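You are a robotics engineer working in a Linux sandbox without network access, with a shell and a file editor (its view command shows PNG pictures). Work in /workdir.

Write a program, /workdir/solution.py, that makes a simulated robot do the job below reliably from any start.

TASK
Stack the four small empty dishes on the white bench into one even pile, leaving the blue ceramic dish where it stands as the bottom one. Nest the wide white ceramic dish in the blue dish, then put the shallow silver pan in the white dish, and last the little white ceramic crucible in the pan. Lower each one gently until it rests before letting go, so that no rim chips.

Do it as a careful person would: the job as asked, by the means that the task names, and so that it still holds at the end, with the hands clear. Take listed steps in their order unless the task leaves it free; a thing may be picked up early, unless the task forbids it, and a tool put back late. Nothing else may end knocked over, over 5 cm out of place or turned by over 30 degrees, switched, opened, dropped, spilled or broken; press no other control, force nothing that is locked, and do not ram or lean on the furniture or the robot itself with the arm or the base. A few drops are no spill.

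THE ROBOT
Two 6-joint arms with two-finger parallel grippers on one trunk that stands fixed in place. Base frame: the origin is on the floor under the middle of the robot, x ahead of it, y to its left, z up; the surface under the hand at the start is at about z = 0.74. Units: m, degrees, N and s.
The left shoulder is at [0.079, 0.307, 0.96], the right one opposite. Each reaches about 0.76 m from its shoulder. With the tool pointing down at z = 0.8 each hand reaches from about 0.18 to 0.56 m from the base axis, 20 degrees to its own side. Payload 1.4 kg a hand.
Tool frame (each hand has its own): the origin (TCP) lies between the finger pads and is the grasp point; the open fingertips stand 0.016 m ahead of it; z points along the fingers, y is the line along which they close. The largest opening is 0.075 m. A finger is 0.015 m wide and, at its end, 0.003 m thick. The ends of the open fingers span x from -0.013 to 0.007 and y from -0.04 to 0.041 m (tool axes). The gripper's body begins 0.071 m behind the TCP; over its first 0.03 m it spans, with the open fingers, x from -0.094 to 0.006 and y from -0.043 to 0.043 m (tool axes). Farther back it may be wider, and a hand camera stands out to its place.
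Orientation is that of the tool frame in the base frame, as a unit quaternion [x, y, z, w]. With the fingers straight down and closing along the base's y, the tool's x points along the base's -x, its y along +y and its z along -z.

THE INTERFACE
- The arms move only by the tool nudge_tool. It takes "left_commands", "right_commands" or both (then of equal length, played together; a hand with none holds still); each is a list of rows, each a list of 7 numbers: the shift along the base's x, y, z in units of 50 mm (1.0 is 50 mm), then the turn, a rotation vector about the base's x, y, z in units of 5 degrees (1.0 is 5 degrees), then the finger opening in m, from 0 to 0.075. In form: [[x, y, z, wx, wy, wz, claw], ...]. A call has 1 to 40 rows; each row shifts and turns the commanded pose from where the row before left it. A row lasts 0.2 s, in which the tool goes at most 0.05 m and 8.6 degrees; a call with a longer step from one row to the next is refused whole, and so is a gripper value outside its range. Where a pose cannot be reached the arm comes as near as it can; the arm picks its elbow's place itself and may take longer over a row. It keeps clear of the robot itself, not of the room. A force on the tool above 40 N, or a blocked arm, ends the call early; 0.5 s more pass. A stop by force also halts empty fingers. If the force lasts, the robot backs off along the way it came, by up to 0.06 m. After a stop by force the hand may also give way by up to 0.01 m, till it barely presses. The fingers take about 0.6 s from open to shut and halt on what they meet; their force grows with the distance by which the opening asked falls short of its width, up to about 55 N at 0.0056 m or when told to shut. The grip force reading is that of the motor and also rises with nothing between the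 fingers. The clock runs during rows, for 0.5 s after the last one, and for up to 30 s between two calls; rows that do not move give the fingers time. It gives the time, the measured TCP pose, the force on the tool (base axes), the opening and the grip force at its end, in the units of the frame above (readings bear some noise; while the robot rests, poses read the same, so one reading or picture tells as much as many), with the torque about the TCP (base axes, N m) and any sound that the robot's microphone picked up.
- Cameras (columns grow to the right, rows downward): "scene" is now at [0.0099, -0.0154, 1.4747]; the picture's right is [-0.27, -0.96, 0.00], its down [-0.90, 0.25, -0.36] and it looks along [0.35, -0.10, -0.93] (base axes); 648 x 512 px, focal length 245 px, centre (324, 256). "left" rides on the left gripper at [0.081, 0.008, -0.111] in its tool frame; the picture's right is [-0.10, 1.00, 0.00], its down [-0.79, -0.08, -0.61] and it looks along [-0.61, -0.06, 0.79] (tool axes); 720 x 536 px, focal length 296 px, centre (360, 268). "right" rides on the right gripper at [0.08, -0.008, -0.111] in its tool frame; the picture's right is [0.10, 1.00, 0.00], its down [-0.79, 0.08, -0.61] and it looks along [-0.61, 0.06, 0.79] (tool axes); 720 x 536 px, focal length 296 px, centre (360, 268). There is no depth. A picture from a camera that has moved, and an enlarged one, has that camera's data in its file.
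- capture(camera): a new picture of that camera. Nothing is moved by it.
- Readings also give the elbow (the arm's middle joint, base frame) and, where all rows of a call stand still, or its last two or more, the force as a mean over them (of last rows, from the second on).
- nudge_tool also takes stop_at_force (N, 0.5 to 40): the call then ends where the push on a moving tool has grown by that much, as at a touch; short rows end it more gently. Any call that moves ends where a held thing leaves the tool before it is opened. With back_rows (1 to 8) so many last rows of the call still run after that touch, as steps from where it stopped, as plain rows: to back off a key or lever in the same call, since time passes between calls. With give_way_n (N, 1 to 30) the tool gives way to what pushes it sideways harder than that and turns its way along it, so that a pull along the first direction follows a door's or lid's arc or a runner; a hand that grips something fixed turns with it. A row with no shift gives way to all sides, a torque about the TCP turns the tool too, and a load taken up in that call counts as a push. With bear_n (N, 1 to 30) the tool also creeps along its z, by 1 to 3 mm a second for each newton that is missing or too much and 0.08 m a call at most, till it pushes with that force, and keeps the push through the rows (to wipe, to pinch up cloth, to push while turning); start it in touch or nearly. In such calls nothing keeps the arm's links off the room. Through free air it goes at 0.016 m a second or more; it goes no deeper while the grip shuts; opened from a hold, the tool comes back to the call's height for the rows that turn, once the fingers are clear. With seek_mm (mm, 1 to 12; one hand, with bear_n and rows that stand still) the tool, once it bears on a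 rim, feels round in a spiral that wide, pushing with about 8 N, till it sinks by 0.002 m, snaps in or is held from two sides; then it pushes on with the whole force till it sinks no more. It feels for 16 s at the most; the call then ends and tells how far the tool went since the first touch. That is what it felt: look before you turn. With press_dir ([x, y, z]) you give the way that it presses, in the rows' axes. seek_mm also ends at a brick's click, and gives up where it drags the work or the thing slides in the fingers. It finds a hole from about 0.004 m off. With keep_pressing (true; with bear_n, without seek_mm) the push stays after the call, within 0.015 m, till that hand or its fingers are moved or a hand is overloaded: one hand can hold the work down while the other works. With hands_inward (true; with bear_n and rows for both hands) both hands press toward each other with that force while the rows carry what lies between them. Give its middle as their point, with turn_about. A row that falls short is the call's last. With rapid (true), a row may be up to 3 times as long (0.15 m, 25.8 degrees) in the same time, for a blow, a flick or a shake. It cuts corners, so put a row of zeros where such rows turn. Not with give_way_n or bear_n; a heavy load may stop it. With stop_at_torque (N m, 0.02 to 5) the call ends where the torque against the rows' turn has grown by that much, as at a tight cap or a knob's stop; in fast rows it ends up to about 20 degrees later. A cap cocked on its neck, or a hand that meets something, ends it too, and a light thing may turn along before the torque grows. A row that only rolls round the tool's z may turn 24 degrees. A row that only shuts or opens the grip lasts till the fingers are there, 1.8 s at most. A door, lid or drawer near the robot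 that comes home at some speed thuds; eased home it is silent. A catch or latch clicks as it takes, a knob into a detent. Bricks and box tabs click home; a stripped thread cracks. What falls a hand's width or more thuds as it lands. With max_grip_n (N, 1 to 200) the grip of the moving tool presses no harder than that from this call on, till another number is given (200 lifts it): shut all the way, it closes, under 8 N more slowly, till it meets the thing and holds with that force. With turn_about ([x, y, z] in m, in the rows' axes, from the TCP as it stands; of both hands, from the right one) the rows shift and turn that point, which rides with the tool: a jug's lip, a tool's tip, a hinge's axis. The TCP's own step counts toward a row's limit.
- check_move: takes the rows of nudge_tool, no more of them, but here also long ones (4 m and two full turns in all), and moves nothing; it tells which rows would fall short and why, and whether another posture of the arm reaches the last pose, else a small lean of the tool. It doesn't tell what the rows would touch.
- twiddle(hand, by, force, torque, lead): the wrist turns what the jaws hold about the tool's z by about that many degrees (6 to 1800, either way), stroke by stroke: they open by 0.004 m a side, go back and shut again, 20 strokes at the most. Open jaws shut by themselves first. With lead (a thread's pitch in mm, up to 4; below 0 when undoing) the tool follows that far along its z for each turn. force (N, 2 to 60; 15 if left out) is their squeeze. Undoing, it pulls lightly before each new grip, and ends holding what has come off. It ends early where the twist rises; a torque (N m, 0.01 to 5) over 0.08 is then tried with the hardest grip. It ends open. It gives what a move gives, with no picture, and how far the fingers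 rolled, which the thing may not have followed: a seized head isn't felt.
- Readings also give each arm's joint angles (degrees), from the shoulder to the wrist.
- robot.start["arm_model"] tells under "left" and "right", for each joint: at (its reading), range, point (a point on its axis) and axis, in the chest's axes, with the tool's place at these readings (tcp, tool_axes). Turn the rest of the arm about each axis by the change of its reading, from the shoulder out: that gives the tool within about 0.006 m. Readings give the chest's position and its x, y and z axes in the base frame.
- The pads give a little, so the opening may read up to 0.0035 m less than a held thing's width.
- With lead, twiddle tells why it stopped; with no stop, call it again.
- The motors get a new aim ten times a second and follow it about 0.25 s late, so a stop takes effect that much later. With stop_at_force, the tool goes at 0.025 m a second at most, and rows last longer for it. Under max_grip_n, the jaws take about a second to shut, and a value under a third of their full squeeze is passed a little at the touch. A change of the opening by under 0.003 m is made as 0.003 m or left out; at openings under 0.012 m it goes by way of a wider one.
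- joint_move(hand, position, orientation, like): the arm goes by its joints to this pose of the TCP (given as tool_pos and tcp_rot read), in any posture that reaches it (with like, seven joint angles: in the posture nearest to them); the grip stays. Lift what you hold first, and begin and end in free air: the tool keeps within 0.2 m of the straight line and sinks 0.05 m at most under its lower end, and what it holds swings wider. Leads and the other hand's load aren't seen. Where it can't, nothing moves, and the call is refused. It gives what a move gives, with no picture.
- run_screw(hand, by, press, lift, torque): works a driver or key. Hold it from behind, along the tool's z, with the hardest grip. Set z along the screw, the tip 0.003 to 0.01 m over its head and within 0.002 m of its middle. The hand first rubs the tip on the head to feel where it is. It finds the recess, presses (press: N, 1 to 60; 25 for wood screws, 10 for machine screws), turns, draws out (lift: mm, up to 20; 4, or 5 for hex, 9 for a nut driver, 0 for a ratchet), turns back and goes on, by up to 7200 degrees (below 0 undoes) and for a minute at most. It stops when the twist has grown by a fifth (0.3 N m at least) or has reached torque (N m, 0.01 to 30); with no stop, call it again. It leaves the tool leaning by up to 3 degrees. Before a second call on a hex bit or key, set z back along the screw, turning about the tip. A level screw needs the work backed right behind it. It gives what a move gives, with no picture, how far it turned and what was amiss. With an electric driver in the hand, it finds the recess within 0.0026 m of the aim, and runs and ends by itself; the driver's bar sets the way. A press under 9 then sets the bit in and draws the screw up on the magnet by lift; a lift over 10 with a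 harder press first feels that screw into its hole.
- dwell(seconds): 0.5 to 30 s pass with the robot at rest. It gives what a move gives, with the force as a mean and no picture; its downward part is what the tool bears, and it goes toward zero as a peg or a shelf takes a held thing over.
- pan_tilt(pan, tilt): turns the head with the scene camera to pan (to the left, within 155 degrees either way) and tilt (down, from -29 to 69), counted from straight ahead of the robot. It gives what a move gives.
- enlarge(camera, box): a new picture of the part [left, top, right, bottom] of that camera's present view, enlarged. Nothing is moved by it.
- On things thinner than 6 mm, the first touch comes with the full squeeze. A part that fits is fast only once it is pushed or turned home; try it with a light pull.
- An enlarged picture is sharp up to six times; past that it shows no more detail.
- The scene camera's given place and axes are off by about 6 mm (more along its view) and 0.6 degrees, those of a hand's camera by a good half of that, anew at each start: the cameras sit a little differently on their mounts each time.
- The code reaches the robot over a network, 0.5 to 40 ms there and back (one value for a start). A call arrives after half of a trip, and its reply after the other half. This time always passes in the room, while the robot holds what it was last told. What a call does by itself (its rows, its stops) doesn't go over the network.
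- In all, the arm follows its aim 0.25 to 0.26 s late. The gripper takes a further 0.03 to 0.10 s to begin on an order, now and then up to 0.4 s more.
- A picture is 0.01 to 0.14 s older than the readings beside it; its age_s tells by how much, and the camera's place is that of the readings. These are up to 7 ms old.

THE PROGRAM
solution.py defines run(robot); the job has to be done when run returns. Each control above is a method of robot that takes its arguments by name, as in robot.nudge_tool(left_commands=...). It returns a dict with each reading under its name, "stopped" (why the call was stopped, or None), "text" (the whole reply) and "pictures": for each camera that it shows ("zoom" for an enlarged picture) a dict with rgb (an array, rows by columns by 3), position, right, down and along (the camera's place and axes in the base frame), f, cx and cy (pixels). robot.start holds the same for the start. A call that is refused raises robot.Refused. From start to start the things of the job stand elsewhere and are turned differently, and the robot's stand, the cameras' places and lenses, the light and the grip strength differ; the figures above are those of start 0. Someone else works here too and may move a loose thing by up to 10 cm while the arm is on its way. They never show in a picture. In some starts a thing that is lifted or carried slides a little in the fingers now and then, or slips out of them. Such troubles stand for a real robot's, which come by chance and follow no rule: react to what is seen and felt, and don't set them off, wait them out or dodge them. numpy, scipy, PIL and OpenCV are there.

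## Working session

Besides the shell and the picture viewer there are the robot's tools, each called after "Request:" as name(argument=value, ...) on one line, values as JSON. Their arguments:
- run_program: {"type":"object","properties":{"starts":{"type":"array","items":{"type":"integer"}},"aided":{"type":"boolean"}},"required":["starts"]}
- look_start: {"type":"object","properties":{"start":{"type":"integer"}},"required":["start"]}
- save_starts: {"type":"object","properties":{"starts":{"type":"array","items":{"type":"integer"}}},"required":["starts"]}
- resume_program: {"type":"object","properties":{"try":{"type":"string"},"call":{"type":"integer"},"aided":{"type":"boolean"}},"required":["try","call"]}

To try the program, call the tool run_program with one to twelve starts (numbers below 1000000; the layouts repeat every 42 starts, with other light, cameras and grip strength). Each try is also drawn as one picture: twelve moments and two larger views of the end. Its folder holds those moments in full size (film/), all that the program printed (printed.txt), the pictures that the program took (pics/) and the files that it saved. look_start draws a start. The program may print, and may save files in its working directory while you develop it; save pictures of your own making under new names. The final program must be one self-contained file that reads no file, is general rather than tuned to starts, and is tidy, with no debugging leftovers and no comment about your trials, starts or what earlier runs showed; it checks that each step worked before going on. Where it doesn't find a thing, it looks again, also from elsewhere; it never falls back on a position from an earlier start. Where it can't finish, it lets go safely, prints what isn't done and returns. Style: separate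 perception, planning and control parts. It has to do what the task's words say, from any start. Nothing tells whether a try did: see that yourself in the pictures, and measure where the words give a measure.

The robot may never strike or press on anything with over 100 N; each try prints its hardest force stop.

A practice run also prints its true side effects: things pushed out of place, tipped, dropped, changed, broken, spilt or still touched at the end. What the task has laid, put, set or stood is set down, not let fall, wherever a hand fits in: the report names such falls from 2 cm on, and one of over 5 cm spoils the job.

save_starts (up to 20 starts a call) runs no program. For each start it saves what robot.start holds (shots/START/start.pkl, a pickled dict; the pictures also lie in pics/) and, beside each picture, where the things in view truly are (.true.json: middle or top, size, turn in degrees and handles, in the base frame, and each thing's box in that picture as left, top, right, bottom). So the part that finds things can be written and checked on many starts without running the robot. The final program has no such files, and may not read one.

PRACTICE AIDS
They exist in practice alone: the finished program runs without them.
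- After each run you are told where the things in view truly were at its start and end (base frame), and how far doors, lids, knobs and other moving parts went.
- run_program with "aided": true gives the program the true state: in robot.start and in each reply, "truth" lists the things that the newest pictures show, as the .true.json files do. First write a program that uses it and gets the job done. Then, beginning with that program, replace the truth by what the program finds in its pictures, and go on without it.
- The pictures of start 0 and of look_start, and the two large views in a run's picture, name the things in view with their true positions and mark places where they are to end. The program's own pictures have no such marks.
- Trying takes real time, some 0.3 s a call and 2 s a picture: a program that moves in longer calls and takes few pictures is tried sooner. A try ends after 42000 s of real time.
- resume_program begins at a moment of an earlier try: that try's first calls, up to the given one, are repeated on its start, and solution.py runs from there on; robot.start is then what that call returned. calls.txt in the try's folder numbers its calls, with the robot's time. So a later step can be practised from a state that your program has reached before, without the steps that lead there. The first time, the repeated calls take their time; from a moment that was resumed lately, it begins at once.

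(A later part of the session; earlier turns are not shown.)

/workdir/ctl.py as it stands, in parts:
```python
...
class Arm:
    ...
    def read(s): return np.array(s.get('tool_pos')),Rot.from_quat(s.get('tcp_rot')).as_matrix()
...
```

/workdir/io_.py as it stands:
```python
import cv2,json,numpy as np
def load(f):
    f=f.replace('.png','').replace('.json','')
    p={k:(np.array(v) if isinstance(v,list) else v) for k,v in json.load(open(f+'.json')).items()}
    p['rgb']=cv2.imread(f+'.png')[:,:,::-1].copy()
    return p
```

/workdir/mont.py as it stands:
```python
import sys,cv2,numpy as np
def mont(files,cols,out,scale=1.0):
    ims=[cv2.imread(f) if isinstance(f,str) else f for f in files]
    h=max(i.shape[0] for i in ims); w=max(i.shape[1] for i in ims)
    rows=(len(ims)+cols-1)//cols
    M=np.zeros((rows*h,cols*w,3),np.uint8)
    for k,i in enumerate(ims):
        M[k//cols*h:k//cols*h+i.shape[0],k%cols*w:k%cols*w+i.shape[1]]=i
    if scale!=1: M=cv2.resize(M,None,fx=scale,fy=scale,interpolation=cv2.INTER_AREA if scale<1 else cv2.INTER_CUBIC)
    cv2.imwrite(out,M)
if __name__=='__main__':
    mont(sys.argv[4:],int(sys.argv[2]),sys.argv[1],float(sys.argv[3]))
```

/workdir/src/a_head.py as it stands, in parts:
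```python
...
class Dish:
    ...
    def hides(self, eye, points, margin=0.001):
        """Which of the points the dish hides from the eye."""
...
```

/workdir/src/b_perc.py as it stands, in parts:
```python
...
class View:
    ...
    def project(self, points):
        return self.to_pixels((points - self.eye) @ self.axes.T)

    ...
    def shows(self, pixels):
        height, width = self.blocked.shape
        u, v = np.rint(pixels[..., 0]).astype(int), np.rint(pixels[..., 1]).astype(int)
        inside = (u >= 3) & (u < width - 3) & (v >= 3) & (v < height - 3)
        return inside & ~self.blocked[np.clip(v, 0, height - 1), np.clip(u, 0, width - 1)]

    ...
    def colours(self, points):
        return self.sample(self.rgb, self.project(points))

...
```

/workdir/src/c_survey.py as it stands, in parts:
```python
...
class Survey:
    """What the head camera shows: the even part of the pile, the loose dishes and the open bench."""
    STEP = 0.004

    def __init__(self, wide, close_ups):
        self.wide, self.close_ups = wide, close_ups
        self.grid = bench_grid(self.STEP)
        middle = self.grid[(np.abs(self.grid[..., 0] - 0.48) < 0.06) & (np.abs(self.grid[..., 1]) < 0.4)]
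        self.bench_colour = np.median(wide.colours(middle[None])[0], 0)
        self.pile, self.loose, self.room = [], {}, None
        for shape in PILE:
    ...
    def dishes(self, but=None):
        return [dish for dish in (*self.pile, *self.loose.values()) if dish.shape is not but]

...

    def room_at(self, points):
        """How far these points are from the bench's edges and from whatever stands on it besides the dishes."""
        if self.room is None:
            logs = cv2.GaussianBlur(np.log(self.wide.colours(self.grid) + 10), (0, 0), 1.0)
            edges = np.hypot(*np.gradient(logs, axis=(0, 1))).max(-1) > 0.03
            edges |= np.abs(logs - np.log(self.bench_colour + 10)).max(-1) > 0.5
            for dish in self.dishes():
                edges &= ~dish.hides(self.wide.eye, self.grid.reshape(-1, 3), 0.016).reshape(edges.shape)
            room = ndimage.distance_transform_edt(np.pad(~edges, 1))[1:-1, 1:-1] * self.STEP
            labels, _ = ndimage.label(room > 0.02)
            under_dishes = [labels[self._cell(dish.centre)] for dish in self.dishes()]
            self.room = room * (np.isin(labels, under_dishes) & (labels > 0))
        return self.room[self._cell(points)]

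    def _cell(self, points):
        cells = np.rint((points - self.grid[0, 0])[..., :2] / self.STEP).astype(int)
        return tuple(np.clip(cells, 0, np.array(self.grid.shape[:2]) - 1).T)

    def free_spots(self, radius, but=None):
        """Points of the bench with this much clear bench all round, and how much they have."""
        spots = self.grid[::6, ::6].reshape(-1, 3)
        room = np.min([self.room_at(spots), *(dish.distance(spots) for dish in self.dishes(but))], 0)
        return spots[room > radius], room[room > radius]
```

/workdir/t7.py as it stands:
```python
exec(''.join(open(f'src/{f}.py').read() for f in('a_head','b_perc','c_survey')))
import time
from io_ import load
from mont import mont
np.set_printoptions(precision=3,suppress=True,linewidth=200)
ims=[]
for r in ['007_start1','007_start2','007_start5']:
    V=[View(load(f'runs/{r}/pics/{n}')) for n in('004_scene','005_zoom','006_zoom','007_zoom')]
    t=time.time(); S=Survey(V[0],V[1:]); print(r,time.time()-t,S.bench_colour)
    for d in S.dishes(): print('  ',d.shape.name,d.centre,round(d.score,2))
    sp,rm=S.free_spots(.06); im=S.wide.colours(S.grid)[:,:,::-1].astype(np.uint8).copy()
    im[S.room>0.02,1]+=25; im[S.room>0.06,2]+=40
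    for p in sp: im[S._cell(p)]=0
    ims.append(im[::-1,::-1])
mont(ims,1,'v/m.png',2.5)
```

View /workdir/v/m.png

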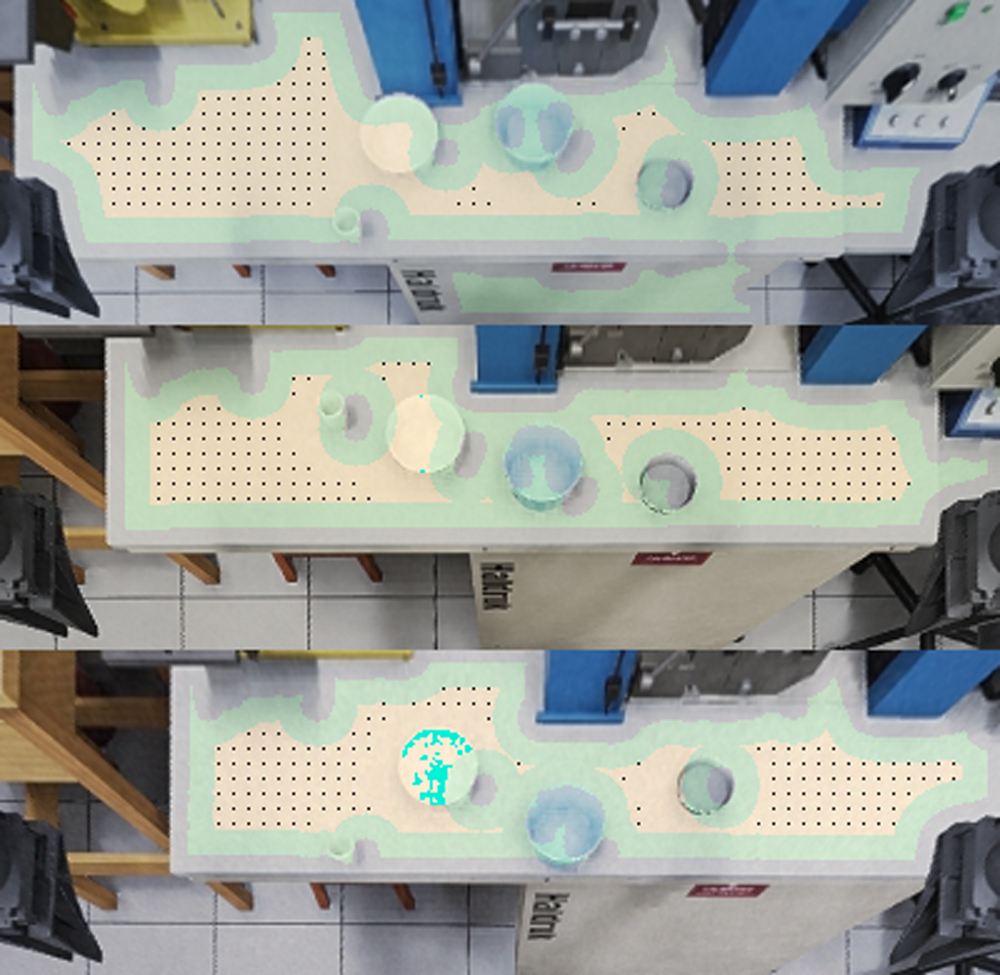

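```bash
cd /workdir; python3 - <<'E'
p='/workdir/src/c_survey.py'; s=open(p).read()
a=s.index("    def room_at"); b=s.index("    def _cell")
s=s[:a]+'''    def _open_bench(self):
        """For each cell of the grid, how far it is from the bench's edges and from fixtures."""
        plain = np.zeros(self.grid.shape[:2], bool)
        for view in self.close_ups:
            logs = np.log(view.colours(self.grid) + 10)
            steep = [np.abs(ndimage.gaussian_filter(logs.mean(-1), blur, order=order))
                     for blur, order in (((0.8, 4), (1, 0)), ((4, 0.8), (0, 1)))]
            like_bench = np.abs(logs - np.log(self.bench_colour + 10)).max(-1) < 0.5
            plain |= view.shows(view.project(self.grid)) & like_bench & (np.maximum(*steep) < 0.022)
        for dish in self.dishes():
            plain |= dish.hides(self.wide.eye, self.grid.reshape(-1, 3), 0.012).reshape(plain.shape)
        plain |= ndimage.binary_fill_holes(plain)
        room = ndimage.distance_transform_edt(np.pad(plain, 1))[1:-1, 1:-1] * self.STEP
        labels, _ = ndimage.label(room > 0.02)
        return room * (labels > 0) * np.isin(labels, [labels[self._cell(dish.centre)] for dish in self.dishes()])

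    def room_at(self, points):
        if self.room is None:
            self.room = self._open_bench()
        return self.room[self._cell(points)]

'''+s[b:]
s=s.replace("STEP = 0.004","STEP = 0.002").replace("[::6, ::6]","[::12, ::12]")
open(p,'w').write(s)
E
sed -i 's/2.5)$/1.25)/' t7.py; python3 t7.py >/dev/null
```

```text
(no output)
```

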